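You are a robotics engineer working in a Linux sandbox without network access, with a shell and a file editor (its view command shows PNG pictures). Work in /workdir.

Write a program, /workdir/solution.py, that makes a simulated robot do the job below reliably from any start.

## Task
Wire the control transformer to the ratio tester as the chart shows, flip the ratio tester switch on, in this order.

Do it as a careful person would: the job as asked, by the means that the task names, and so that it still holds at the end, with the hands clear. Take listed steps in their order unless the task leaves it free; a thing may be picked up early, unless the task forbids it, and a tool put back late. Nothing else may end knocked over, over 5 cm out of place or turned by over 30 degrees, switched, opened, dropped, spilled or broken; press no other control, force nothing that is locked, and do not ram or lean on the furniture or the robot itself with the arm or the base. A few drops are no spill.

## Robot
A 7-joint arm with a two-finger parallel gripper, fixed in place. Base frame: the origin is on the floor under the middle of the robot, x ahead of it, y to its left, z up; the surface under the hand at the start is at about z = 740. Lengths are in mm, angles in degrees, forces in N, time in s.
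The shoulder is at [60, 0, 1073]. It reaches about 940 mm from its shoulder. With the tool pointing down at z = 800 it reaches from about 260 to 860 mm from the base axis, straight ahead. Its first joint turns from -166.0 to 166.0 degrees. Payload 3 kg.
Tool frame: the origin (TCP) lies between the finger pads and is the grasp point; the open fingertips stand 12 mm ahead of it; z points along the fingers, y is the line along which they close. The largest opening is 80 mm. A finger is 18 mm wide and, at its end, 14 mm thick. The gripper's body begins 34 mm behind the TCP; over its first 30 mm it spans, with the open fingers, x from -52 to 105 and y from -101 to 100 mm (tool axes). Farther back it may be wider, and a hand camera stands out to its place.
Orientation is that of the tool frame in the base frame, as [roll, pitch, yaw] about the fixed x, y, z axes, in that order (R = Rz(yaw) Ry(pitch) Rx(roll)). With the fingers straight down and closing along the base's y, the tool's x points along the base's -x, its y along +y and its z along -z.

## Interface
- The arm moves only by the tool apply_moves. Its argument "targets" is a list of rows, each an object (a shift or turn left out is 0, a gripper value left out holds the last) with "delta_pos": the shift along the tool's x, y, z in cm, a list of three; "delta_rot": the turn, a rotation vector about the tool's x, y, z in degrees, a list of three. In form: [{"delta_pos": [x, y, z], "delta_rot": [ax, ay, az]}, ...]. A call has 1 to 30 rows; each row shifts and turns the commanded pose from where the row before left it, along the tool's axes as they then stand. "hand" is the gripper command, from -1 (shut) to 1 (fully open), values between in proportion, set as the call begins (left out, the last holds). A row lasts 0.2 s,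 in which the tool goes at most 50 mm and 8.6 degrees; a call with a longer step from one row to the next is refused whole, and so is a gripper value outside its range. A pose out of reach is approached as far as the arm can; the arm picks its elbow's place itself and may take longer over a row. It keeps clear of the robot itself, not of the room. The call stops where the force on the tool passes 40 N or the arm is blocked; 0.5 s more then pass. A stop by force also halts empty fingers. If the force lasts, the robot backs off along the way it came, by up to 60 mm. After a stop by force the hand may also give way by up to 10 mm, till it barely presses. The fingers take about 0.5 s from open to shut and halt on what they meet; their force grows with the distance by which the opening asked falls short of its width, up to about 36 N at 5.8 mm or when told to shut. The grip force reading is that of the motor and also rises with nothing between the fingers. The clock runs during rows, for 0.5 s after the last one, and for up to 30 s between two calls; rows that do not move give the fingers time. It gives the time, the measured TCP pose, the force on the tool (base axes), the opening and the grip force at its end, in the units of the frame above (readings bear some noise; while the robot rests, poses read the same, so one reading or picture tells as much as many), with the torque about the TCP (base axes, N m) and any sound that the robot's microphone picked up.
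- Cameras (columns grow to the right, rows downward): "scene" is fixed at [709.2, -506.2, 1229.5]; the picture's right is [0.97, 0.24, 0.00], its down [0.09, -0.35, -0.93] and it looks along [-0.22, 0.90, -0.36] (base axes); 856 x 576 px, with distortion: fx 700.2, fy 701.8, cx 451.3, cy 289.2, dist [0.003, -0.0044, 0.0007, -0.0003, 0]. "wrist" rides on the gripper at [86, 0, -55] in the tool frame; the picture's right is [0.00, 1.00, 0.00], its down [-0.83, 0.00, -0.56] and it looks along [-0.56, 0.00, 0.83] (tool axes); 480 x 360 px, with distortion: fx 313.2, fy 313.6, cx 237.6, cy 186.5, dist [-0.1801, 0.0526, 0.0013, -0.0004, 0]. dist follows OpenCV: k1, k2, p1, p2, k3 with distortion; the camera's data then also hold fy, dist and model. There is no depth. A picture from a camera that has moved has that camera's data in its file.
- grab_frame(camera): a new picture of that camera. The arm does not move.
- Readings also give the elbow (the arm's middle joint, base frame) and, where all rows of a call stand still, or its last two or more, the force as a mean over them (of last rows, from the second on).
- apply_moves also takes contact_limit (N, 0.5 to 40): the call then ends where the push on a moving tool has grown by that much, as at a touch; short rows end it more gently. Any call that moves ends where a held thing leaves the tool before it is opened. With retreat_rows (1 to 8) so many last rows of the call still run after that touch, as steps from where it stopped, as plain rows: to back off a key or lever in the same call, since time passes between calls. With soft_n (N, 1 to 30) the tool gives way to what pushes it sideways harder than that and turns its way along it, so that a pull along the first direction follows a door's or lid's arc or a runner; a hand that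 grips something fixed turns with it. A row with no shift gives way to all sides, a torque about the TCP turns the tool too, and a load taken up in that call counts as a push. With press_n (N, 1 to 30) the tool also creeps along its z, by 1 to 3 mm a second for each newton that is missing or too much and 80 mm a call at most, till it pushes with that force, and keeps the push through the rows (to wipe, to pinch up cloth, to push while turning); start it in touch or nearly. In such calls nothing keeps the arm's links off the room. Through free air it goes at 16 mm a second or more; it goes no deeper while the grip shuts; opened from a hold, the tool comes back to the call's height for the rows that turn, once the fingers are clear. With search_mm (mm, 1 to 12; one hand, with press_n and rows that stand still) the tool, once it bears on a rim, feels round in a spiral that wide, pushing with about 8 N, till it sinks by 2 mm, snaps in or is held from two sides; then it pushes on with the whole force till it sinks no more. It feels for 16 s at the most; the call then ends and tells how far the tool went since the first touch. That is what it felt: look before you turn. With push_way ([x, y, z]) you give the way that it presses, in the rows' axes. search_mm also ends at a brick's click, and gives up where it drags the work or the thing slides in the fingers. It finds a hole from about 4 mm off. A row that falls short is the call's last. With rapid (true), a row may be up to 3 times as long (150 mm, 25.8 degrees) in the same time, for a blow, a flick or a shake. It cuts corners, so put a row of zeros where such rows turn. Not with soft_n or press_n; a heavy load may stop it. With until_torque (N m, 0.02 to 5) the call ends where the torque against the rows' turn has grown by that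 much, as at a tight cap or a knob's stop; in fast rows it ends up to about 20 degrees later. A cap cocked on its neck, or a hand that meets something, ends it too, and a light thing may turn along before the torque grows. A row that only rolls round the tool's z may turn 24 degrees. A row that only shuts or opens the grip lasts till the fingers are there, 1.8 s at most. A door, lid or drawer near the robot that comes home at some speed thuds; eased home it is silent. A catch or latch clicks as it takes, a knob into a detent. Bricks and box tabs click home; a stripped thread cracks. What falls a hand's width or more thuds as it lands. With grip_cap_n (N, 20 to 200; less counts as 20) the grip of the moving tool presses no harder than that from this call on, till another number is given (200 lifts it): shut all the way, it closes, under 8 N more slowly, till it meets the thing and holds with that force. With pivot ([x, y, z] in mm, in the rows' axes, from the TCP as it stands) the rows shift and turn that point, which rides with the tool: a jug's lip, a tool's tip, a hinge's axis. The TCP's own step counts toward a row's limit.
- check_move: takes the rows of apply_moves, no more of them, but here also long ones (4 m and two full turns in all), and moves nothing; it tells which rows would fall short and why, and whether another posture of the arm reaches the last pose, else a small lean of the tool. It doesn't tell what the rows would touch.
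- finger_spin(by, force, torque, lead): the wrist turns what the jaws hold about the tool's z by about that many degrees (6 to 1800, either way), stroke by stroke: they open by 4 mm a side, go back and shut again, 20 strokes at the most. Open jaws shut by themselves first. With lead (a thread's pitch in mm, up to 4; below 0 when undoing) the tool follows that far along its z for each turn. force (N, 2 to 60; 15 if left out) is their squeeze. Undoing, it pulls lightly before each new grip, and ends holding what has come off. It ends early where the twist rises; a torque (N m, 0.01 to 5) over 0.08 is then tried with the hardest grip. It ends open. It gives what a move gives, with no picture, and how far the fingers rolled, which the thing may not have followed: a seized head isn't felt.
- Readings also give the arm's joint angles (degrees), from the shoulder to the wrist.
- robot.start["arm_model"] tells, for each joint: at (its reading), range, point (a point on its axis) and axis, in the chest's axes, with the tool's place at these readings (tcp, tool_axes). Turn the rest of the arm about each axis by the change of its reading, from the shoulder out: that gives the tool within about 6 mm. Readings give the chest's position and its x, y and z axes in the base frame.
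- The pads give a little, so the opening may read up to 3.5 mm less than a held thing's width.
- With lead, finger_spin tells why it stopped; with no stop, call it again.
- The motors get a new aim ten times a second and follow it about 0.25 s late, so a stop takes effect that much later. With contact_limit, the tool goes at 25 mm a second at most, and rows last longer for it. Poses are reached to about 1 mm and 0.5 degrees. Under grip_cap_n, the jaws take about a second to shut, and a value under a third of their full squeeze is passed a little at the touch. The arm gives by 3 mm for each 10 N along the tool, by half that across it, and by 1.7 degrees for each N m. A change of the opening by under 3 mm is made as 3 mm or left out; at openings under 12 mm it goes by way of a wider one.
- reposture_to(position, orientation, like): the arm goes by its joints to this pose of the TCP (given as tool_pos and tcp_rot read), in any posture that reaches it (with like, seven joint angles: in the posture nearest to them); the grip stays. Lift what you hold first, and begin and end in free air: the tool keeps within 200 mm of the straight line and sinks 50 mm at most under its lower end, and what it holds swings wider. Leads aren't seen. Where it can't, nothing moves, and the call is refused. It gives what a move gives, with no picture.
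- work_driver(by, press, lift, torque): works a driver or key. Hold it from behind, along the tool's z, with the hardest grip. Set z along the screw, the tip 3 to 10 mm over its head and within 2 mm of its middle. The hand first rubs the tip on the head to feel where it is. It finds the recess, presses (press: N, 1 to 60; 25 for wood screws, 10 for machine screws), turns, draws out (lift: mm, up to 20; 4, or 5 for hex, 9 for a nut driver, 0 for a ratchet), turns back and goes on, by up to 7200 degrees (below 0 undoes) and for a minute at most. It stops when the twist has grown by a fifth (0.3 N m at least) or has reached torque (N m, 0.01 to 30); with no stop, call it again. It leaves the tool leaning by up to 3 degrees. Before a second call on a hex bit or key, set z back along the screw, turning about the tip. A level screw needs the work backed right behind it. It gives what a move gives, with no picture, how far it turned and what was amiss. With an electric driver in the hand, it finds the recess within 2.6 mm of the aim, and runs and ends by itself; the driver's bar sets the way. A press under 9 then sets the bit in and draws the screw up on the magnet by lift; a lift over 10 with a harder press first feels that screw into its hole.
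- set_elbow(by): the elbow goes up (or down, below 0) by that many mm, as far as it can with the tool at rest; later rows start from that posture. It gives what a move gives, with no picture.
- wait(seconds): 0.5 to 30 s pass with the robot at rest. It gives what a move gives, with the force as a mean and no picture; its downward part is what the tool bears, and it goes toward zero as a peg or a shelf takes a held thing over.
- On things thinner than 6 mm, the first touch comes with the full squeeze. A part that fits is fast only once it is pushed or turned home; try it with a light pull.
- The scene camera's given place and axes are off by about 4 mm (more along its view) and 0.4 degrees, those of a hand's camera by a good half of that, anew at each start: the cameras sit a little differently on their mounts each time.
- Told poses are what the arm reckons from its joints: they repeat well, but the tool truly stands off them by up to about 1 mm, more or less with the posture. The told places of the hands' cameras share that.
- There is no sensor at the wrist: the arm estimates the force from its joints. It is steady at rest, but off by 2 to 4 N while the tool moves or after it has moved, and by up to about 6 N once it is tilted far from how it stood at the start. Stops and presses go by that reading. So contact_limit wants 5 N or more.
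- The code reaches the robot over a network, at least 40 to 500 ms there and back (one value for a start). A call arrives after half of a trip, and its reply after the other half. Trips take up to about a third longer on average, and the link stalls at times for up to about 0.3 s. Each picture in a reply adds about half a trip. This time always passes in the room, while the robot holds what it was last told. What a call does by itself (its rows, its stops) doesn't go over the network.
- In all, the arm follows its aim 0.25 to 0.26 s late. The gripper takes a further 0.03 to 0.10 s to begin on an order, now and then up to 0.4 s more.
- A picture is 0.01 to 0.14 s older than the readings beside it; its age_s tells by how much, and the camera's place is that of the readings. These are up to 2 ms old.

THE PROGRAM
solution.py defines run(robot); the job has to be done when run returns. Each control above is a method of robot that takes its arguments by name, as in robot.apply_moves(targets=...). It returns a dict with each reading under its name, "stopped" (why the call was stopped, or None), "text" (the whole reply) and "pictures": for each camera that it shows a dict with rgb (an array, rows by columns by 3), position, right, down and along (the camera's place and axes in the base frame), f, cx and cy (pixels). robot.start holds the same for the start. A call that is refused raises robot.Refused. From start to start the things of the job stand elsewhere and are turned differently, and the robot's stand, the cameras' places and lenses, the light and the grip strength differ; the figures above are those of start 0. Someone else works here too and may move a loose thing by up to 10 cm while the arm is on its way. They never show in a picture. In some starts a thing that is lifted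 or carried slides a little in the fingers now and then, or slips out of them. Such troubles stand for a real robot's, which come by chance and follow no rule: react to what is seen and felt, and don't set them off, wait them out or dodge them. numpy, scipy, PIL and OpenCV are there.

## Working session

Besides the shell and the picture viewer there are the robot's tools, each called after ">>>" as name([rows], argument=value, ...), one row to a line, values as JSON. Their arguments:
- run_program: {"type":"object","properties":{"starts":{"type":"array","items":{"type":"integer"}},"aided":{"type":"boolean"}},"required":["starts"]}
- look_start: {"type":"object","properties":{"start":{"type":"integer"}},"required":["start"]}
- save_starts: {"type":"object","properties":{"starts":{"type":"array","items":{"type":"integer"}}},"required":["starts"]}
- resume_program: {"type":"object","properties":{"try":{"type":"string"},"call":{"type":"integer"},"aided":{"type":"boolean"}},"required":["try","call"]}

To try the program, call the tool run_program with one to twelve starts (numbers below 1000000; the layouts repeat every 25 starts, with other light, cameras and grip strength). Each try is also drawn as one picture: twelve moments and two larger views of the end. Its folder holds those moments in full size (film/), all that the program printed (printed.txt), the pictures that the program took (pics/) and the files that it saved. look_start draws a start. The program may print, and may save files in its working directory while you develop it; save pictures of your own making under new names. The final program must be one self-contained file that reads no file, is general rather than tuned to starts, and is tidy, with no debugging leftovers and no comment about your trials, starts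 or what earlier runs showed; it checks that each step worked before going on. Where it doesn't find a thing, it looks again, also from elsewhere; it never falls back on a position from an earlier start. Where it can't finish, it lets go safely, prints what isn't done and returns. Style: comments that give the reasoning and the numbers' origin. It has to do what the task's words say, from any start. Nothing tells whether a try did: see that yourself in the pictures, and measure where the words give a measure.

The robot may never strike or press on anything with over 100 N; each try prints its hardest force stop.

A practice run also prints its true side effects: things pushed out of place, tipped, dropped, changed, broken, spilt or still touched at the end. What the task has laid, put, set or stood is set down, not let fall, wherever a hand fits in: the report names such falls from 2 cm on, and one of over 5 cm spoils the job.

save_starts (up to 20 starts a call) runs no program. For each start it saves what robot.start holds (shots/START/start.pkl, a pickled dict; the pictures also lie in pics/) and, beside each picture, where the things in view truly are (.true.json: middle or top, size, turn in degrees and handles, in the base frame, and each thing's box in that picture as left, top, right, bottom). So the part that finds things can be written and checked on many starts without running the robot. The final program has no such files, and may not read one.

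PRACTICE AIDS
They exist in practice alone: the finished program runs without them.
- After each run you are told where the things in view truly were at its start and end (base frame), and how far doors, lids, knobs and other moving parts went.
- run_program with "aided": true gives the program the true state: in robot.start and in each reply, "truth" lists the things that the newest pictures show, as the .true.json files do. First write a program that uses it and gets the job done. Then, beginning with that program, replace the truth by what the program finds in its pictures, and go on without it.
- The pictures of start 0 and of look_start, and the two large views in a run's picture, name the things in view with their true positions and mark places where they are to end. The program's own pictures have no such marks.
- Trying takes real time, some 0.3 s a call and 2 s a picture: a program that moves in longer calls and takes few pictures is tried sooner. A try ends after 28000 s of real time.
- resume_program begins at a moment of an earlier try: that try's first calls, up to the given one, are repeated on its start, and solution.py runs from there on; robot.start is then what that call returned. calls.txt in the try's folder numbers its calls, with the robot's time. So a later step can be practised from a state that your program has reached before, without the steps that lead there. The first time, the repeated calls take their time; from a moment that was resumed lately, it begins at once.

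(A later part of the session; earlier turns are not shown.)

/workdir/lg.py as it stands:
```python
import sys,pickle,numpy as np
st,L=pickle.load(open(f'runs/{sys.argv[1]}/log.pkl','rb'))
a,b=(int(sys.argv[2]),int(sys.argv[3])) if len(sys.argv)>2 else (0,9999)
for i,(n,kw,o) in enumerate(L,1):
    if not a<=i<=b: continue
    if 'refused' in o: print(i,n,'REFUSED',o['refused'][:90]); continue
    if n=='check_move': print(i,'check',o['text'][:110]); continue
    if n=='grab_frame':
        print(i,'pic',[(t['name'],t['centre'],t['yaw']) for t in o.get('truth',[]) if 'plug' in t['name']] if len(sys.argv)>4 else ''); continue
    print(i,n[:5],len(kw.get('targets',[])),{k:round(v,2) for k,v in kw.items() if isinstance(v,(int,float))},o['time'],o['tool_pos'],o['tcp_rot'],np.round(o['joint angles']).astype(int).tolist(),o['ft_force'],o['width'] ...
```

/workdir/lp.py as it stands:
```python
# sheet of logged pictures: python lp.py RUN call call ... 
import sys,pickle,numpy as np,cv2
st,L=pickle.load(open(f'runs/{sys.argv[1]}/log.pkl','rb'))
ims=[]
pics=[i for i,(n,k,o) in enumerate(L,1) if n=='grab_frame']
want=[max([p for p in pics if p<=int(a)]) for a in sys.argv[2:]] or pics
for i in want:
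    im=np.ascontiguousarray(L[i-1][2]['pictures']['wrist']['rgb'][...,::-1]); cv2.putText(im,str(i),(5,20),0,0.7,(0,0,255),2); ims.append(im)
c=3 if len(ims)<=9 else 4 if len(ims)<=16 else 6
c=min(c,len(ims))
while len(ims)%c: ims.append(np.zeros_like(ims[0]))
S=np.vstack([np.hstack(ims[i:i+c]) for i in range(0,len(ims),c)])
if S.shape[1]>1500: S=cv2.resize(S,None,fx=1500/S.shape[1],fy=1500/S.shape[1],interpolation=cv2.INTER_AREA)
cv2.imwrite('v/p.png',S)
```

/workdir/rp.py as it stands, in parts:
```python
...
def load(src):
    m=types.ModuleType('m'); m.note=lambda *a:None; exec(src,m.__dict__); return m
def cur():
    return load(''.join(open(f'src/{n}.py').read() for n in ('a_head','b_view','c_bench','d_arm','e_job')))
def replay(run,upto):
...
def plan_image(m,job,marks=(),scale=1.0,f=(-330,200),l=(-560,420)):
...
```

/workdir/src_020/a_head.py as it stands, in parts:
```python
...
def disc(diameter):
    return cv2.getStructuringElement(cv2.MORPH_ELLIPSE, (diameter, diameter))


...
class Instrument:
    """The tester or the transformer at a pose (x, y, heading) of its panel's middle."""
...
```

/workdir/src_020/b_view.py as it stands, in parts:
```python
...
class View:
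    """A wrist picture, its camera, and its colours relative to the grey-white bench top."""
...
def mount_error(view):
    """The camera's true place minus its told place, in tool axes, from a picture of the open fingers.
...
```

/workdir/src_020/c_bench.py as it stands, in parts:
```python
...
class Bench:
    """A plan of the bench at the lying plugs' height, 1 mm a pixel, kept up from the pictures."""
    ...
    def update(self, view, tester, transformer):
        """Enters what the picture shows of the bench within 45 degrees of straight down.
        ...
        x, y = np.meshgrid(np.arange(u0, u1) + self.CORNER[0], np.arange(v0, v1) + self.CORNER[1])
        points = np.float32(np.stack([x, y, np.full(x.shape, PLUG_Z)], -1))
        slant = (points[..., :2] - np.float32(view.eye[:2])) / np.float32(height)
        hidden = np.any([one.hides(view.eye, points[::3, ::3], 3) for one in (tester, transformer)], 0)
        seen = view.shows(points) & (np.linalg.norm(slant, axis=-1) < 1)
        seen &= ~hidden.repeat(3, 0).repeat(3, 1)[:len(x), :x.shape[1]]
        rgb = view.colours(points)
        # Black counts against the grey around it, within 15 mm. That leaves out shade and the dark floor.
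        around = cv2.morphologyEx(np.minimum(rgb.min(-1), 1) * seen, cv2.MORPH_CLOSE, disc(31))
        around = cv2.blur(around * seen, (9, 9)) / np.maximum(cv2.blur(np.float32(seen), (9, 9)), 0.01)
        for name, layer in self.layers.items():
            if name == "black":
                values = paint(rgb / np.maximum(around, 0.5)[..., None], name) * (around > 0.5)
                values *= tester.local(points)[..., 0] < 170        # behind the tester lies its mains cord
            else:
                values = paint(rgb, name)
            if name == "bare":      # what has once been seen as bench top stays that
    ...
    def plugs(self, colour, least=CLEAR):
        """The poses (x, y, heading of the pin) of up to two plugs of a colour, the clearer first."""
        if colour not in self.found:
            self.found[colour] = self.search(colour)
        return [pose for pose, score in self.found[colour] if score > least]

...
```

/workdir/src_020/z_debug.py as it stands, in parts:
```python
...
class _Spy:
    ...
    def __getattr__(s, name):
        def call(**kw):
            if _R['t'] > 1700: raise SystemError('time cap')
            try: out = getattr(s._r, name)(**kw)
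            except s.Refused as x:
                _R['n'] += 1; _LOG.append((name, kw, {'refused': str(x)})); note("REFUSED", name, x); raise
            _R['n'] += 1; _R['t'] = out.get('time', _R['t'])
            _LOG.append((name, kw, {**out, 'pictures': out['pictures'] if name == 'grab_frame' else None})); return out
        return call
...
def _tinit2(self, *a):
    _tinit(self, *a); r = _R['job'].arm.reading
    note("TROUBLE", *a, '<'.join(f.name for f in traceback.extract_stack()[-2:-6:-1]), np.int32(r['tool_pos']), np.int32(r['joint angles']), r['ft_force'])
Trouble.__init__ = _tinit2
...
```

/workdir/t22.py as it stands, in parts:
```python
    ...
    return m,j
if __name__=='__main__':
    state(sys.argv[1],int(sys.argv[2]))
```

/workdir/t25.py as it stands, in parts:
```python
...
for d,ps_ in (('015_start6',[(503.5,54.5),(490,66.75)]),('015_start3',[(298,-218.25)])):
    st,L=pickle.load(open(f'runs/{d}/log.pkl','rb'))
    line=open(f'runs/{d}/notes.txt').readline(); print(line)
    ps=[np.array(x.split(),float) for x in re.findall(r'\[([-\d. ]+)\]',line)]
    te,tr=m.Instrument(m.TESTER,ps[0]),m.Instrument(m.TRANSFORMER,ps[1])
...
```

```bash
cd /workdir && python lg.py 020_start98 222 292 | grep -v check | cut -c1-190
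```

```text
222 apply 17 {'hand': 1.0} 339.2 [305.0, 562.3, 889.7] [179.7, -30.2, 60.9] [29, 27, 32, 124, -79, 11, -111] [-0.4, 0.5, -0.6] 80.1  
223 pic 
228 apply 30 {'hand': -0.55} 347.9 [314.6, 502.5, 890.0] [-180.0, 25.2, -129.6] [72, 16, -12, 138, -32, 2, 42] [-0.7, -0.4, -0.6] 18.0  
229 apply 4 {} 349.3 [314.6, 502.4, 768.1] [-180.0, 24.9, -130.1] [83, 38, -24, 133, -31, -14, 49] [-1.2, 1.9, 1.4] 18.0  
230 apply 4 {'contact_limit': 8} 350.7 [314.8, 502.3, 755.1] [-179.9, 25.0, -130.1] [83, 40, -24, 132, -30, -15, 49] [0.1, 0.5, 0.3] 18.0  
231 apply 1 {'hand': -1.0} 351.6 [314.8, 502.3, 755.1] [-179.9, 25.0, -130.1] [83, 40, -24, 132, -30, -15, 49] [0.2, 0.4, 0.3] 1.5  
232 apply 5 {'contact_limit': 14.0} 357.9 [221.5, 435.6, 767.9] [179.7, 25.0, -149.1] [116, 36, -39, 150, -6, -15, 61] [5.6, 3.7, 0.7] 1.5 stopped in row 5: the force on the tool changed by 
233 apply 1 {'hand': -0.4} 360.2 [224.3, 436.9, 768.0] [179.8, 25.0, -148.9] [116, 36, -39, 150, -6, -15, 60] [2.7, 3.8, -1.5] 23.5  
234 apply 2 {'contact_limit': 10} 363.4 [225.4, 440.1, 820.3] [179.8, 24.9, -148.2] [124, 26, -48, 153, -6, -8, 56] [5.7, 4.6, -3.8] 23.3 stopped in row 2: the force on the tool changed by a
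235 apply 1 {'hand': 1.0} 366.0 [227.5, 443.5, 818.5] [179.4, 24.8, -147.3] [122, 26, -47, 152, -7, -8, 55] [4.3, 8.6, -3.9] 79.2  
236 apply 2 {'contact_limit': 10} 368.9 [200.3, 478.9, 818.1] [-180.0, 25.0, -147.8] [126, 29, -46, 147, -4, -3, 58] [5.2, -0.8, -1.1] 80.1 stopped in row 2: the force on the tool changed by
237 apply 3 {'contact_limit': 10} 371.3 [216.6, 453.0, 818.5] [179.2, 25.0, -148.1] [124, 27, -47, 151, -4, -7, 56] [3.9, 6.3, -2.3] 79.4 stopped in row 2: the force on the tool changed by a
238 apply 2 {'contact_limit': 14.0} 373.1 [219.4, 456.4, 838.1] [178.5, 24.9, -147.2] [126, 24, -50, 151, -5, -5, 53] [6.5, 8.1, -4.9] 79.2 stopped in row 1: the force on the tool changed by
239 apply 1 {'contact_limit': 10} 373.9 [218.7, 455.7, 829.7] [178.7, 24.9, -147.5] [125, 25, -48, 151, -5, -6, 54] [4.1, 5.9, -2.0] 79.4  
240 apply 1 {'hand': 1.0} 374.7 [218.7, 455.7, 829.8] [178.8, 24.9, -147.6] [125, 25, -48, 151, -4, -6, 54] [3.9, 5.5, -2.7] 79.4  
241 apply 6 {'contact_limit': 10} 378.3 [181.2, 513.3, 829.3] [179.2, 24.7, -107.6] [86, 23, -15, 143, -32, -12, 34] [1.6, -1.1, -0.7] 79.9  
242 apply 4 {'contact_limit': 10} 384.6 [252.2, 403.1, 829.4] [179.5, 24.7, -106.9] [75, 18, -21, 156, -42, -21, 25] [0.9, 5.2, -2.4] 79.6 stopped in row 4: the force on the tool changed by 
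243 apply 2 {'contact_limit': 14.0} 387.6 [252.1, 404.9, 887.1] [178.8, 24.4, -107.0] [0, 8, 51, 156, -57, -5, 34] [1.4, 9.5, -8.5] 79.6  
244 apply 10 {'hand': 1.0} 391.1 [545.4, 297.6, 971.6] [-179.7, 0.1, -134.1] [-36, 30, 72, 119, -35, 56, 10] [-2.2, 0.1, 0.6] 79.6  
245 apply 1 {} 391.8 [543.6, 295.2, 972.2] [-179.7, 0.1, -134.6] [-37, 30, 73, 120, -35, 56, 10] [-2.2, -0.4, -0.8] 79.6  
246 apply 3 {} 393.1 [467.5, 249.1, 990.9] [-179.7, 0.2, -134.6] [-70, 26, 103, 137, -32, 54, 10] [0.7, 0.1, -0.6] 79.6  
247 repos 0 {} 397.9 [571.2, 314.1, 990.2] [180.0, 0.0, -13.6] [29, 14, 2, 113, -1, 53, -134] [-1.9, 0.2, -0.7] 79.6  
248 apply 18 {} 402.0 [546.8, 300.7, 969.7] [-179.9, 0.1, -133.5] [38, 11, -6, 120, 2, 49, -16] [-1.5, 1.9, 0.2] 79.6  
249 pic 
251 apply 22 {'hand': 1.0} 407.3 [675.6, 98.4, 1030.8] [-179.8, -30.0, 3.8] [16, 6, -7, 129, -6, 15, -169] [-0.1, 0.2, -0.4] 79.6  
252 pic 
254 apply 8 {'hand': 1.0} 410.2 [456.0, 233.0, 1029.9] [179.9, -30.0, 25.2] [28, -21, 2, 159, -8, 12, -168] [-0.4, -0.4, 0.1] 79.6  
255 pic 
257 apply 7 {'hand': 1.0} 413.7 [295.8, 389.9, 1030.0] [179.9, -30.1, 53.5] [53, -22, 6, 160, -3, 12, -171] [0.4, 0.9, -0.3] 79.6  
258 pic 
260 apply 8 {'hand': 1.0} 416.4 [155.2, 609.4, 1030.4] [179.9, -29.8, 75.8] [60, 5, 20, 130, -14, 16, -163] [1.0, -0.2, -0.7] 79.6  
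261 pic 
263 apply 8 {'hand': 1.0} 419.9 [308.4, 486.6, 889.8] [-179.9, -29.8, 57.5] [76, 16, -23, 139, -61, -8, -119] [-1.2, -0.9, 1.1] 79.6  
264 pic 
268 apply 29 {'hand': -0.55} 427.3 [316.2, 464.6, 890.1] [179.7, 15.0, -132.0] [90, 12, -27, 141, 7, 14, 10] [-0.6, 0.5, 1.5] 18.3  
269 apply 4 {} 428.8 [316.5, 464.2, 767.5] [179.8, 15.0, -131.9] [73, 31, -8, 137, 18, -2, 1] [-0.6, 0.7, -0.6] 18.3  
270 apply 4 {'contact_limit': 8} 430.2 [316.2, 464.2, 754.8] [-179.8, 15.1, -131.7] [73, 33, -7, 136, 18, -3, 1] [-0.2, 0.2, 1.4] 18.3  
271 apply 1 {'hand': -1.0} 431.2 [316.2, 464.1, 754.9] [-179.8, 15.1, -131.7] [73, 33, -7, 136, 18, -3, 1] [-0.4, -0.2, 1.6] 2.2  
272 apply 6 {'contact_limit': 14.0} 436.7 [236.9, 412.1, 767.7] [-179.9, 15.5, -146.3] [94, 27, -17, 150, 30, -8, 16] [6.6, 3.0, 1.1] 2.2 stopped in row 5: the force on the tool changed by a
273 apply 1 {'hand': -0.4} 443.5 [239.6, 412.8, 768.2] [-179.9, 15.6, -146.3] [94, 27, -17, 149, 30, -7, 16] [1.5, -0.6, -1.5] 16.3  
274 apply 2 {'contact_limit': 10} 447.0 [240.9, 414.0, 827.5] [-179.9, 15.1, -147.0] [117, 19, -41, 152, 26, 3, 20] [5.3, 2.2, -1.5] 16.3 stopped in row 2: the force on the tool changed by a
275 apply 1 {'hand': 1.0} 454.5 [242.0, 414.2, 826.8] [180.0, 15.1, -146.8] [116, 19, -40, 152, 26, 3, 19] [1.4, -0.1, 0.9] 17.2  
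276 apply 2 {'contact_limit': 10} 456.1 [237.0, 423.7, 826.1] [-179.9, 15.4, -146.5] [117, 20, -40, 151, 26, 3, 20] [6.9, -1.1, -1.1] 17.4 stopped in row 1: the force on the tool changed by 
277 apply 3 {'contact_limit': 10} 458.3 [251.4, 400.6, 826.4] [180.0, 15.2, -147.3] [114, 18, -40, 154, 26, 2, 18] [5.7, 5.6, -3.3] 17.4 stopped in row 2: the force on the tool changed by as
278 apply 2 {'contact_limit': 14.0} 459.9 [252.7, 405.0, 844.1] [-179.5, 15.7, -147.7] [125, 17, -51, 154, 22, 4, 22] [6.4, 8.6, -3.5] 17.6 stopped in row 1: the force on the tool changed by
279 apply 1 {'contact_limit': 10} 462.0 [251.7, 403.7, 830.9] [-179.9, 15.5, -147.2] [116, 17, -42, 154, 24, 2, 19] [1.4, 2.6, -0.2] 17.4  
280 apply 1 {'hand': 1.0} 463.4 [252.0, 403.5, 830.5] [-179.7, 15.7, -147.1] [116, 18, -42, 154, 24, 2, 20] [1.4, 2.9, -1.6] 17.4  
281 apply 6 {'contact_limit': 10} 465.6 [238.9, 431.4, 829.8] [-179.9, 15.8, -129.5] [98, 16, -24, 151, 21, 0, 4] [3.6, 0.9, -0.5] 17.4 stopped in row 4: the force on the tool changed by as 
282 apply 4 {'contact_limit': 10} 467.6 [254.3, 412.8, 828.9] [-179.6, 16.0, -124.0] [85, 14, -15, 154, 19, -3, -4] [5.3, 6.2, -2.2] 17.4 stopped in row 2: the force on the tool changed by a
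283 apply 2 {'contact_limit': 14.0} 469.5 [258.7, 416.5, 849.1] [-179.1, 16.3, -125.2] [97, 11, -28, 154, 15, 0, 1] [5.3, 6.4, -5.6] 17.4 stopped in row 2: the force on the tool changed by a
284 apply 1 {'contact_limit': 10} 471.3 [256.9, 414.8, 832.0] [-179.0, 16.2, -124.8] [90, 14, -19, 154, 17, -2, -1] [-1.0, 1.1, 0.0] 17.4  
285 apply 1 {'hand': 1.0} 472.8 [256.9, 414.7, 832.1] [-179.0, 16.2, -124.6] [89, 14, -19, 154, 17, -2, -1] [-0.7, 0.0, 1.1] 17.4  
286 apply 6 {'contact_limit': 10} 475.3 [238.1, 428.9, 833.6] [-179.3, 16.3, -141.4] [112, 17, -39, 152, 8, 2, 29] [5.3, -2.1, 0.4] 17.6 stopped in row 4: the force on the tool changed by as
287 apply 4 {'contact_limit': 10} 480.2 [313.7, 376.8, 833.2] [-179.2, 16.1, -165.1] [113, 19, -49, 152, 13, 6, 39] [-1.4, -0.1, -0.4] 17.4  
288 apply 2 {'contact_limit': 14.0} 482.9 [312.5, 380.5, 875.5] [-178.9, 16.3, -165.3] [134, 15, -72, 153, 5, 12, 45] [-0.5, 9.4, -7.6] 17.6 stopped in row 2: the force on the tool changed b
289 apply 1 {'hand': -0.31} 488.4 [312.4, 380.2, 874.8] [-179.1, 16.2, -165.4] [134, 15, -71, 153, 6, 12, 45] [2.2, 9.5, -7.1] 17.6  
290 apply 2 {'contact_limit': 10} 490.8 [311.8, 377.3, 830.5] [-179.4, 16.0, -165.3] [112, 19, -48, 152, 13, 5, 40] [-1.0, -0.6, 2.7] 17.6  
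291 apply 1 {'hand': 1.0} 496.9 [311.4, 377.3, 830.9] [-179.7, 15.9, -165.3] [111, 19, -47, 152, 13, 5, 40] [-0.8, -1.7, -0.4] 17.6  
292 apply 2 {'contact_limit': 10} 500.8 [294.5, 446.7, 831.5] [180.0, 15.5, -165.6] [111, 24, -42, 142, 15, 11, 44] [-0.4, -0.1, 0.0] 17.6  
```

```bash
cd /workdir && python lp.py 020_start98 16 219 223 255 258 264 330 336 348 && ls runs/020_start98/film | head -20
```

```text
00_0s.png
01_47s.png
02_70s.png
03_128s.png
04_193s.png
05_323s.png
06_402s.png
07_563s.png
08_779s.png
09_1023s.png
10_1135s.png
11_1292s.png
```

View /workdir/v/p.png

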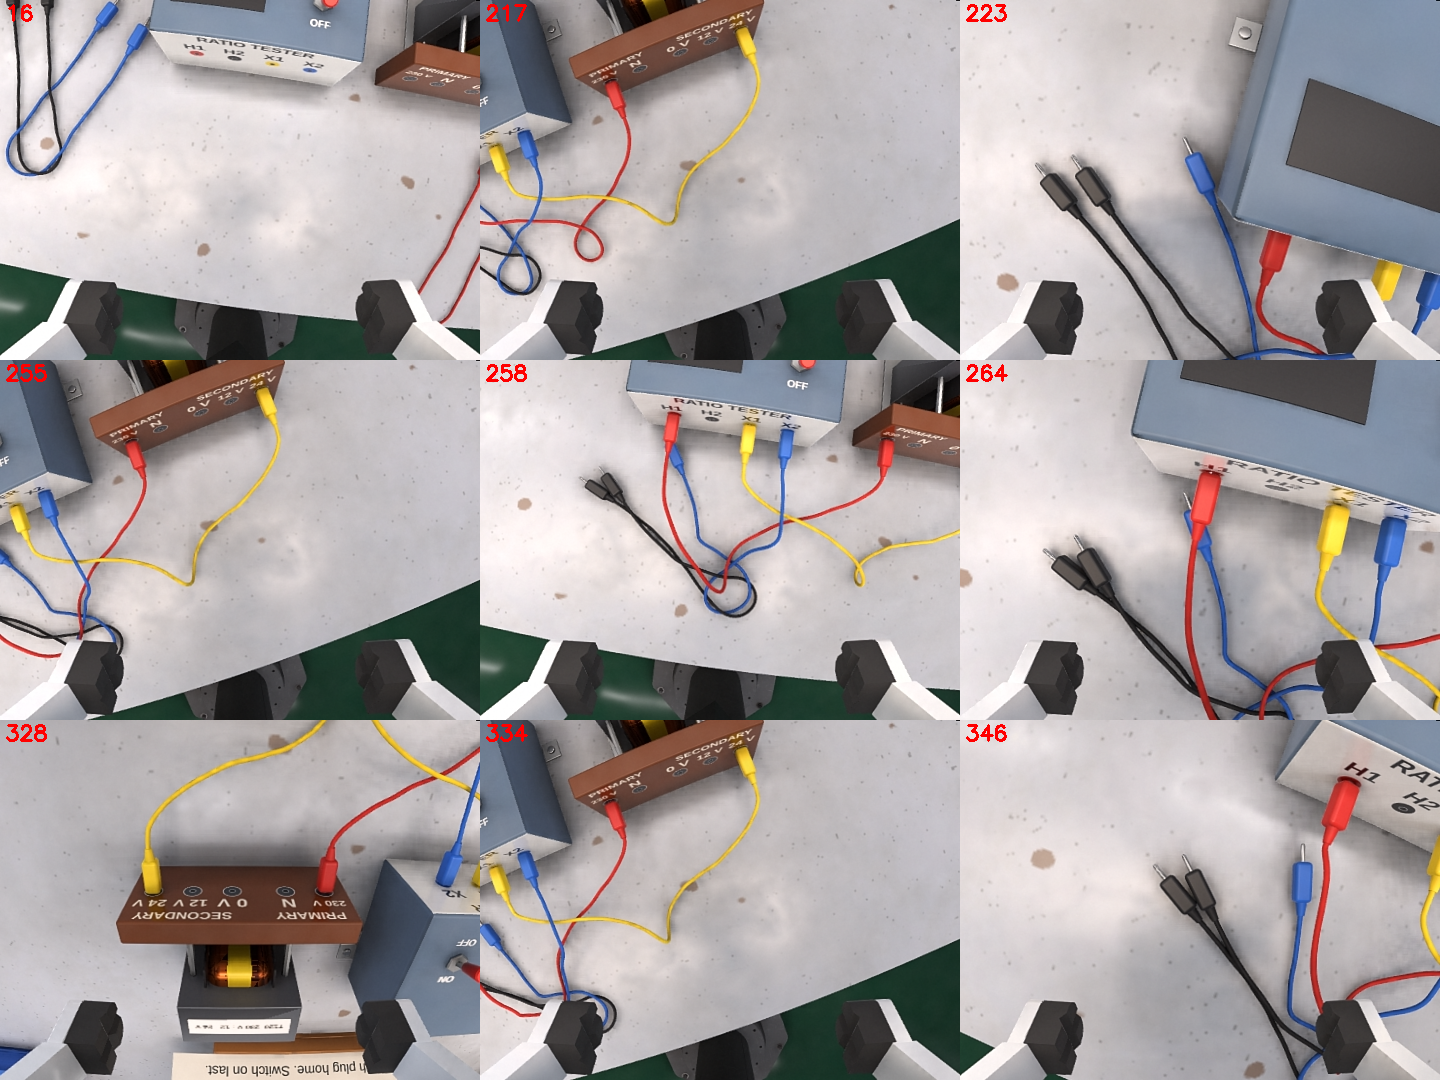

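```bash
cd /workdir && sed -n '/^\[1[0-9][0-9]|/,/^\[270/p' runs/020_start58/notes.txt | grep -v 'push\|probe' | cut -c1-170 | head -34; python lg.py 020_start58 178 184 | cut -c1-170;  python lg.py 020_start58 208 213 | cut -c1-170; python lp.py 020_start58 16 112 135 175 203 235; head -12 runs/020_start99/notes.txt | cut -c1-170; python lg.py 020_start99 28 38 | cut -c1-170
```

```text
[104|156s] straightened 600 -45 [54.7, 13.5, 3.1, 113.3, -1.1, 52.9, -134.5]
[110|162s] ranks {'black': (0, 0, 0, 1, 443), 'yellow': (0, 0, 0, 1, 525), 'blue': (0, 0, 0, 1, 352)}
[115|168s] fetch blue [360.8 744.2  79. ] 0.98 1
[119|176s] down [ 0.4 -0.2  0.3] [1.3, -1.3, 1.0]
[120|177s] pinched P([360.8 744.2 758.9] h109 t15 r0) 12.10
[122|177s] lay down [153.4 752.   92.9]
[140|215s] fetch blue [153.5 750.  115. ] 0.95 0
[144|220s] down [ 0.2 -0.2  0.6] [0.5, -1.0, 2.1]
[147|222s] nose [ 1.  -0.2] 0.85 12.40
[150|244s] nose [-0.6  0.7] 0.85 12.40
[150|244s] sockets X2 845.00 {'H2': (array([-0.2,  2.6]), 0.51), 'X2': (array([-0.3,  2.2]), 0.53), 'X1': (array([-0.2,  2.3]), 0.51)}
[150|244s] roll 0 5.00
[174|276s] ranks {'black': (0, 0, 0, 1, 443), 'yellow': (0, 0, 0, 1, 525), 'blue': (0, 0, 0, 0, 350)}
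[177|283s] fetch blue [402.8 730.8  73. ] 0.97 2
[179|283s] pull P([373.5 483.9 752.3] h583 t0 r0) P([366.1 424.4 752.3] h607 t0 r0) [384.2 679.4  69.8]
[182|295s] down [1.3 1.1 5.1] [0.0, 1.7, 2.7]
[182|295s] TROUBLE the fingers did not get hold of the blue lead (18.1) grasp<pull_out<fetch<connect [374 485 757] [ 49  36   6 118 -10  24  21] [0.0, 1.7, 2.7]
[202|332s] ranks {'black': (0, 0, 0, 1, 443), 'yellow': (0, 0, 0, 1, 525), 'blue': (0, 0, 0, 0, 338)}
[205|335s] fetch blue [392.8 717.   76. ] 0.97 2
[208|335s] pull P([358.5 469.4 752.3] h581 t0 r0) P([369.9 410.5 752.3] h617 t0 r0) [378.  667.1  73. ]
[211|347s] down [-0.1  0.2  3.4] [-0.8, -0.1, 3.9]
[212|348s] TROUBLE the fingers did not get hold of the blue lead (0.0) grasp<pull_out<fetch<connect [357 470 756] [ 57  34   0 123   0  22  16] [-1.7, 1.3, 2.4]
[232|384s] ranks {'black': (0, 0, 0, 1, 443), 'yellow': (0, 0, 0, 1, 525), 'blue': (0, 0, 0, 0, 328)}
[236|389s] fetch blue [385.8 705.2  79. ] 0.97 1
[241|404s] down [ 0.4  0.1 -0.7] [-0.2, -1.0, 1.2]
[242|405s] pinched P([385.8 705.2 758.9] h139 t-15 r0) 12.10
[254|405s] TROUBLE there is no free place for the blue plug lay_down<shift_plug<fetch<connect [385 706 760] [ 78  78 -26  39  13  69 107] [-1.6, -1.7, 5.7]
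[274|441s] ranks {'black': (0, 0, 0, 1, 443), 'yellow': (0, 0, 0, 1, 525), 'blue': (1, 0, 0, 0, 348)}
[281|446s] fetch black [310.  803.2  59. ] 0.97 0
[285|452s] down [-0.5 -0.3  0. ] [0.8, -1.9, 1.5]
[288|454s] nose [1.7 0.7] 0.84 12.20
[291|477s] nose [-0.8 -0.1] 0.82 12.20
[291|477s] sockets H2 845.00 {'X1': (array([-0.6,  2.4]), 0.48), 'H2': (array([-0.5,  2.5]), 0.54)}
[291|477s] roll 0 5.00
178 check every row is in reach
179 check every row is in reach
180 apply 30 {'hand': -0.55} 291.7 [373.6, 483.9, 890.0] [-179.9, -0.2, -137.0] [47, 20, 10, 121, -6, 40, 18] [0.9, 0.0, 0.6] 18.2  
181 apply 4 {} 293.2 [373.7, 484.2, 766.4] [-179.9, -0.2, -136.9] [49, 35, 7, 119, -10, 26, 21] [1.8, 2.7, 3.0] 18.2  
182 apply 4 {'contact_limit': 8} 295.2 [374.8, 485.0, 757.4] [-180.0, 0.5, -136.8] [49, 37, 7, 119, -10, 24, 21] [0.0, 1.7, 2.7] 18.1 stopped in row 4: the force on the t
183 apply 1 {'hand': -0.3} 296.3 [373.6, 484.4, 756.9] [-179.8, 0.1, -136.8] [50, 37, 7, 119, -10, 25, 21] [-0.3, 1.2, 1.8] 28.0  
184 apply 2 {'contact_limit': 10} 300.0 [372.7, 484.0, 828.6] [-179.6, -0.4, -136.9] [48, 27, 9, 121, -8, 33, 20] [-0.9, -0.8, 0.2] 28.1  
208 check every row is in reach
209 apply 30 {'hand': -0.55} 343.6 [357.2, 470.0, 890.6] [180.0, 0.1, -139.1] [56, 17, 2, 126, -1, 37, 17] [0.6, 0.5, 1.4] 17.8  
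210 apply 4 {} 345.1 [358.2, 469.7, 766.3] [179.9, 0.0, -139.0] [57, 33, 0, 124, 0, 23, 17] [-0.9, 0.0, 0.1] 17.8  
211 apply 4 {'contact_limit': 8} 346.8 [358.4, 469.6, 755.7] [179.9, 0.0, -139.0] [57, 34, 0, 123, 0, 22, 17] [-0.8, -0.1, 3.9] 17.6 stopped in row 4: the force on the to
212 apply 1 {'hand': -1.0} 347.7 [357.9, 470.2, 756.2] [179.8, 0.1, -139.0] [57, 34, 0, 123, 0, 22, 17] [-1.7, 1.3, 2.4] 0.0  
213 apply 1 {'hand': -0.4} 348.8 [357.8, 470.5, 756.2] [179.8, 0.2, -139.0] [57, 34, 0, 123, 0, 22, 17] [-1.3, 1.0, 2.1] 23.8  
[9|10s] instruments [505.1 540.3  45.4] [594.4 334.6  32.5]
[22|26s] ranks {'red': (0, 0, 0, 1, 448), 'black': (0, 2, 0, 1, 295), 'yellow': (0, 3, 0, 1, 635), 'blue': (0, 0, 0, 1, 395)}
[25|32s] fetch blue [448.2 757.   26. ] 0.96 2
[28|32s] pull P([408.7 737.7 754.2] h386 t15 r0) P([273.9 672.  754.2] h386 t15 r0) [313.4 691.2  26. ]
[31|38s] down [-0.3 -0.   0.8] [0.0, 0.0, -1.0]
[32|39s] pinched cable 2.90
[35|48s] TROUBLE the hand was stopped (short of its aim) move<pull_out<fetch<connect [274 671 766] [  87   50  -15   95    0   26 -127] [0.6, -5.6, 19.9]
[51|76s] ranks {'red': (0, 0, 0, 1, 449), 'black': (0, 2, 0, 1, 297), 'yellow': (0, 3, 0, 1, 636), 'blue': (0, 0, 0, 1, 341)}
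[57|80s] fetch blue [330.2 679.2  12. ] 0.97 0
[61|85s] down [-0.5  0.3  0.7] [0.0, -0.3, -1.6]
[64|87s] nose [ 0.5 -0.1] 0.84 12.30
[67|105s] nose [-0.2  0. ] 0.84 12.30
28 check every row is in reach
29 apply 7 {'hand': -0.55} 34.7 [408.4, 737.4, 889.7] [180.0, -15.2, 25.9] [73, 57, -12, 61, 0, 51, -138] [1.0, 1.8, -0.3] 18.0  
30 apply 4 {} 36.2 [408.6, 737.9, 768.9] [180.0, -15.2, 26.0] [73, 71, -12, 54, 1, 44, -136] [1.6, 0.3, -1.2] 18.0  
31 apply 4 {'contact_limit': 8} 37.6 [408.4, 737.7, 755.0] [-179.8, -14.8, 25.9] [72, 73, -11, 52, 1, 44, -137] [0.0, 0.0, -1.0] 18.0  
32 apply 1 {'hand': -1.0} 38.6 [408.8, 737.6, 754.5] [-179.8, -14.7, 25.9] [72, 73, -11, 52, 1, 44, -137] [1.3, 1.1, 1.1] 2.9  
33 apply 5 {'contact_limit': 14.0} 45.6 [274.1, 671.1, 766.9] [-179.9, -14.7, 25.9] [87, 50, -15, 96, 0, 26, -128] [0.3, 0.6, -0.4] 2.9  
34 apply 2 {} 46.6 [274.8, 672.0, 766.7] [179.7, -15.3, 26.0] [88, 51, -16, 95, 0, 26, -127] [1.0, -5.3, 20.6] 3.1  
35 apply 2 {} 47.6 [274.7, 671.9, 766.7] [179.7, -15.3, 26.0] [88, 51, -16, 95, 0, 26, -127] [0.6, -5.6, 19.9] 3.1  
36 apply 1 {'hand': -0.4} 49.1 [274.6, 671.9, 766.8] [179.7, -15.3, 26.0] [88, 50, -16, 95, 0, 26, -127] [1.2, 0.5, 1.8] 24.0  
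37 apply 4 {'contact_limit': 14.0} 54.9 [274.5, 671.7, 886.9] [179.8, -15.3, 26.0] [89, 37, -17, 99, -3, 36, -128] [0.5, 1.2, -1.6] 24.0  
38 apply 26 {'hand': 1.0} 60.7 [548.1, 304.7, 967.3] [179.8, -0.1, -147.7] [88, 22, -59, 119, 24, 52, -17] [1.8, 0.6, -1.2] 79.9  
```

View /workdir/v/p.png

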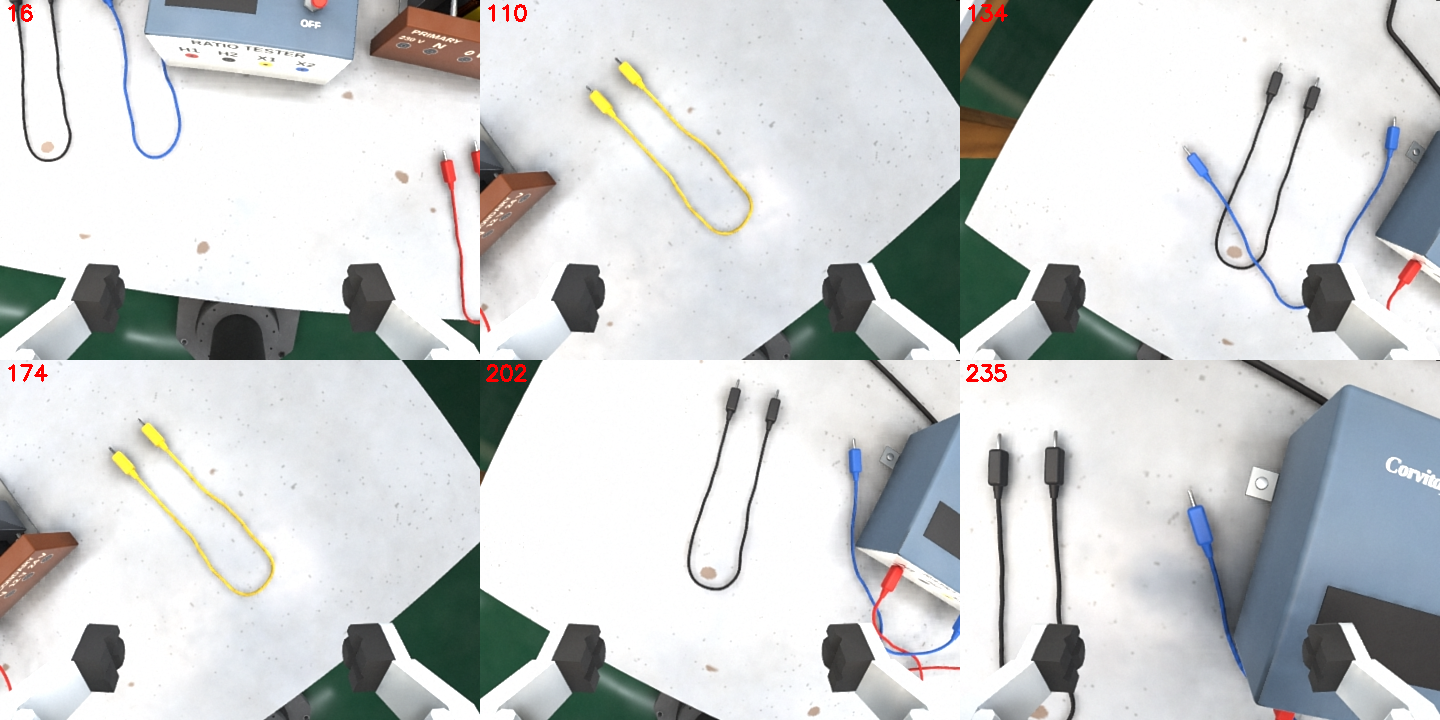

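```bash
cd /workdir && sed -n '/^\[29[0-9]|/,/^\[430/p' runs/020_start99/notes.txt | grep -v 'push\|probe' | cut -c1-170 | head -24; python lp.py 020_start99 16 22 51 310 314 320 323 326 356 366 372 400; grep -A1 -B4 "blue lead (16.5\|black lead (29.7" runs/020_start98/notes.txt | cut -c1-170
```

```text
[307|494s] ranks {'black': (0, 0, 0, 1, 1000)}
[339|543s] travel short P([ 902.6   22.1 1030. ] h-4 t30 r0) [-14.2, 47.5, 24.8, 67.1, -29.4, 40.8, -160.2]
[342|548s] straightened 600 -45 [-0.9, 13.9, 2.7, 112.7, -0.9, 53.6, -134.5]
[344|551s] TROUBLE the black lead can't be reached pull_out<fetch<connect<work [ 901   21 1030] [  -4   44    8   69  -13   37 -166] [0.1, 1.4, -0.8]
[360|573s] ranks {'black': (0, 0, 0, 1, 1000)}
[383|604s] travel short P([ 901.5  237.6 1030. ] h11 t30 r0) [3.3, 56.8, 25.4, 51.1, -29.8, 46.9, -163.3]
[386|611s] straightened 600 -45 [15.0, 13.6, 0.9, 113.2, -0.2, 53.1, -134.7]
[400|628s] pull P([160.  549.3 752.3] h920 t0 r0) P([144.4 637.9 752.3] h968 t0 r0) [147.7 594.8 -89.4]
[403|638s] down [ 0.1 -0.9 -0.2] [2.6, -0.8, 3.8]
[404|638s] pinched cable 2.40
[422|672s] fetch black [318.8 604.2  22. ] 0.97 0
[426|676s] down [ 0.4 -0.3  0.9] [1.7, -0.4, -0.3]
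[429|678s] nose [0.8 0.1] 0.81 12.30
[432|688s] nose [-0.2 -0.2] 0.86 12.30
[432|688s] sockets H2 845.00 {'H2': (array([0.9, 1. ]), 0.47)}
[432|688s] roll 0 5.00
[455|715s] ranks {'black': (0, 0, 0, 0, 327)}
[460|720s] fetch black [300.2 653.2  77. ] 0.95 0
[464|724s] down [-0.5  0.4  0.2] [-0.4, -0.7, -0.1]
[467|726s] nose [1.1 0.7] 0.84 12.30
[470|749s] nose [ 0.1 -0.2] 0.80 12.10
[470|749s] sockets N 845.00 {'N': (array([0.1, 0.2]), 0.78), '12 V': (array([0.1, 0.2]), 0.78)}
[470|749s] roll 0 5.00
[486|778s] tails {'H1': (np.float64(-0.7), 0.97), 'H2': (np.float64(-1.1), 0.97), 'X1': (np.float64(0.7), 0.96), 'X2': (np.float64(-1.1), 0.97)}
[320|582s] TROUBLE a cable hangs on the fingers let_go<put_away<work<run [368 365 850] [ 99  16 -44 149   7   7  36] [-3.1, 8.2, -6.1]
[340|621s] ranks {'black': (0, 0, 0, 1, 1000), 'blue': (0, 0, 1, 0, -112)}
[348|625s] fetch black [244.5 525.   92. ] 0.75 1
[352|630s] down [ 0.2 -0.5  8.3] [0.0, -1.8, 1.8]
[352|630s] TROUBLE the fingers did not get hold of the black lead (29.7) grasp<shift_plug<fetch<connect [244 524 768] [  76   37  -13  133  -35  -22 -152] [0.0, -1.8, 1.8
[373|670s] ranks {'black': (0, 0, 1, 1, 399), 'blue': (0, 0, 1, 0, -112)}
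--
[682|1138s] pinched P([369.8 284.5 757. ] h202 t0 r0) 16.50
[684|1138s] lay down [301.1 335.   22. ]
[702|1173s] fetch blue [316. 334.  17.] 0.88 0
[706|1178s] down [-0.2 -0.5  0.3] [-0.7, 0.0, 1.2]
[707|1179s] TROUBLE the fingers did not get hold of the blue lead (16.5) grasp<take<fetch<connect [309 331 756] [  60   24  -10  141 -122   11  -24] [-0.7, -0.1, 1.3]
[727|1217s] ranks {'blue': (1, 0, 0, 0, 92)}
```

View /workdir/v/p.png

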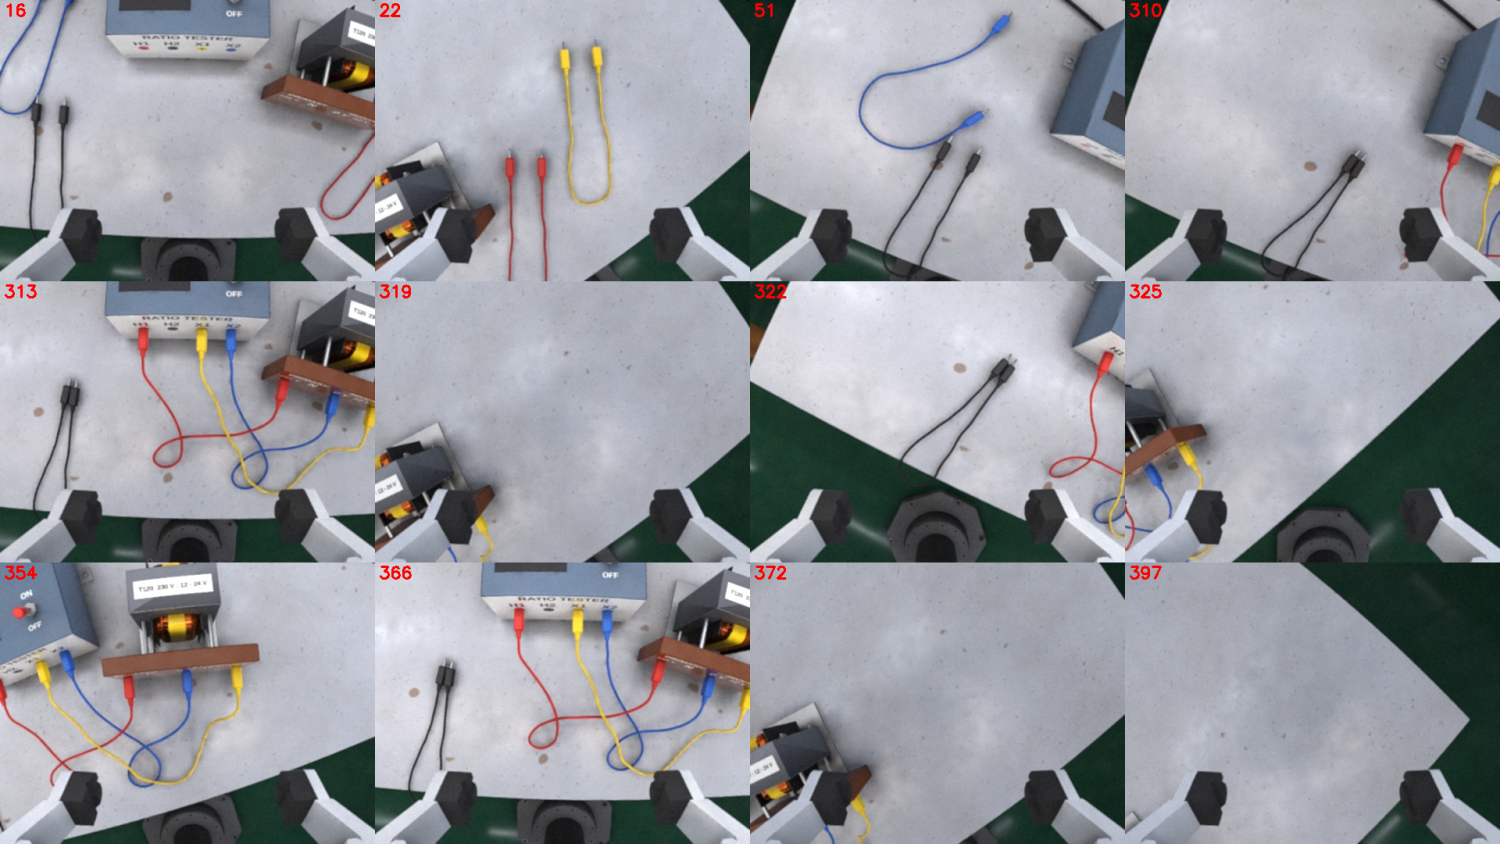

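```bash
cd /workdir && cat > t28.py <<'E'
from rp import *
import re,sys
def views(d,m,calls):
    st,L=pickle.load(open(f'runs/{d}/log.pkl','rb')); rd=st; white=None; err=np.zeros(3); n=0
    for i,(name,kw,o) in enumerate(L[:max(calls)],1):
        if 'tool_pos' in o: rd=o
        if name!='grab_frame': continue
        tool=(np.array(rd['tool_pos']),Rotation.from_euler('xyz',rd['tcp_rot'],degrees=True).as_matrix())
        v=m.View(o['pictures']['wrist'],tool,rd['width'],err,white); white=v.white; n+=1
        if n==1: err=m.mount_error(v)
        if i in calls: yield i,v
def instruments(d,m):
    line=[l for l in open(f'runs/{d}/notes.txt') if 'instruments' in l][0]
    ps=[np.array(x.split(),float) for x in re.findall(r'\[([-\d. ]+)\]',line)]
    return m.Instrument(m.TESTER,ps[0]),m.Instrument(m.TRANSFORMER,ps[1])
if __name__=='__main__':
  ims=[]
  for size in (31,45):
    m=load(''.join(open(f'src/{n}.py').read() for n in ('a_head','b_view','c_bench','d_arm','e_job')).replace('disc(31)',f'disc({size})'))
    d='020_start99'; te,tr=instruments(d,m); row=[]
    for i,v in views(d,m,(310,313,322)):
        b=m.Bench(); b.update(v,te,tr); b.plugs('black'); print(size,i,[(p,round(s,2)) for p,s in b.found['black']])
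        j=types.SimpleNamespace(tester=te,bench=b,instruments=(te,tr))
        row.append(plan_image(m,j,[(p,(0,255,0)) for p,s in b.found['black']],2.5,f=(-170,-10),l=(130,310)))
    ims.append(np.hstack(row))
  cv2.imwrite('v/p.png',np.vstack(ims))
E
python t28.py
```

```text
31 310 [(array([314.5, 604.5,  38. ]), 0.64), (array([308.5, 614.2,  28. ]), 0.61)]
31 313 []
31 322 [(array([313.5, 605.5,  38. ]), 0.72), (array([307.5, 615.5,  29. ]), 0.69)]
45 310 [(array([307.8, 616.8,  35. ]), 0.77), (array([315. , 604.2,  37. ]), 0.77)]
45 313 [(array([315.2, 601.2,  33. ]), 0.77), (array([307.8, 613.8,  29. ]), 0.7)]
45 322 [(array([306.5, 615.5,  30. ]), 0.82), (array([313.8, 605. ,  37. ]), 0.82)]
```

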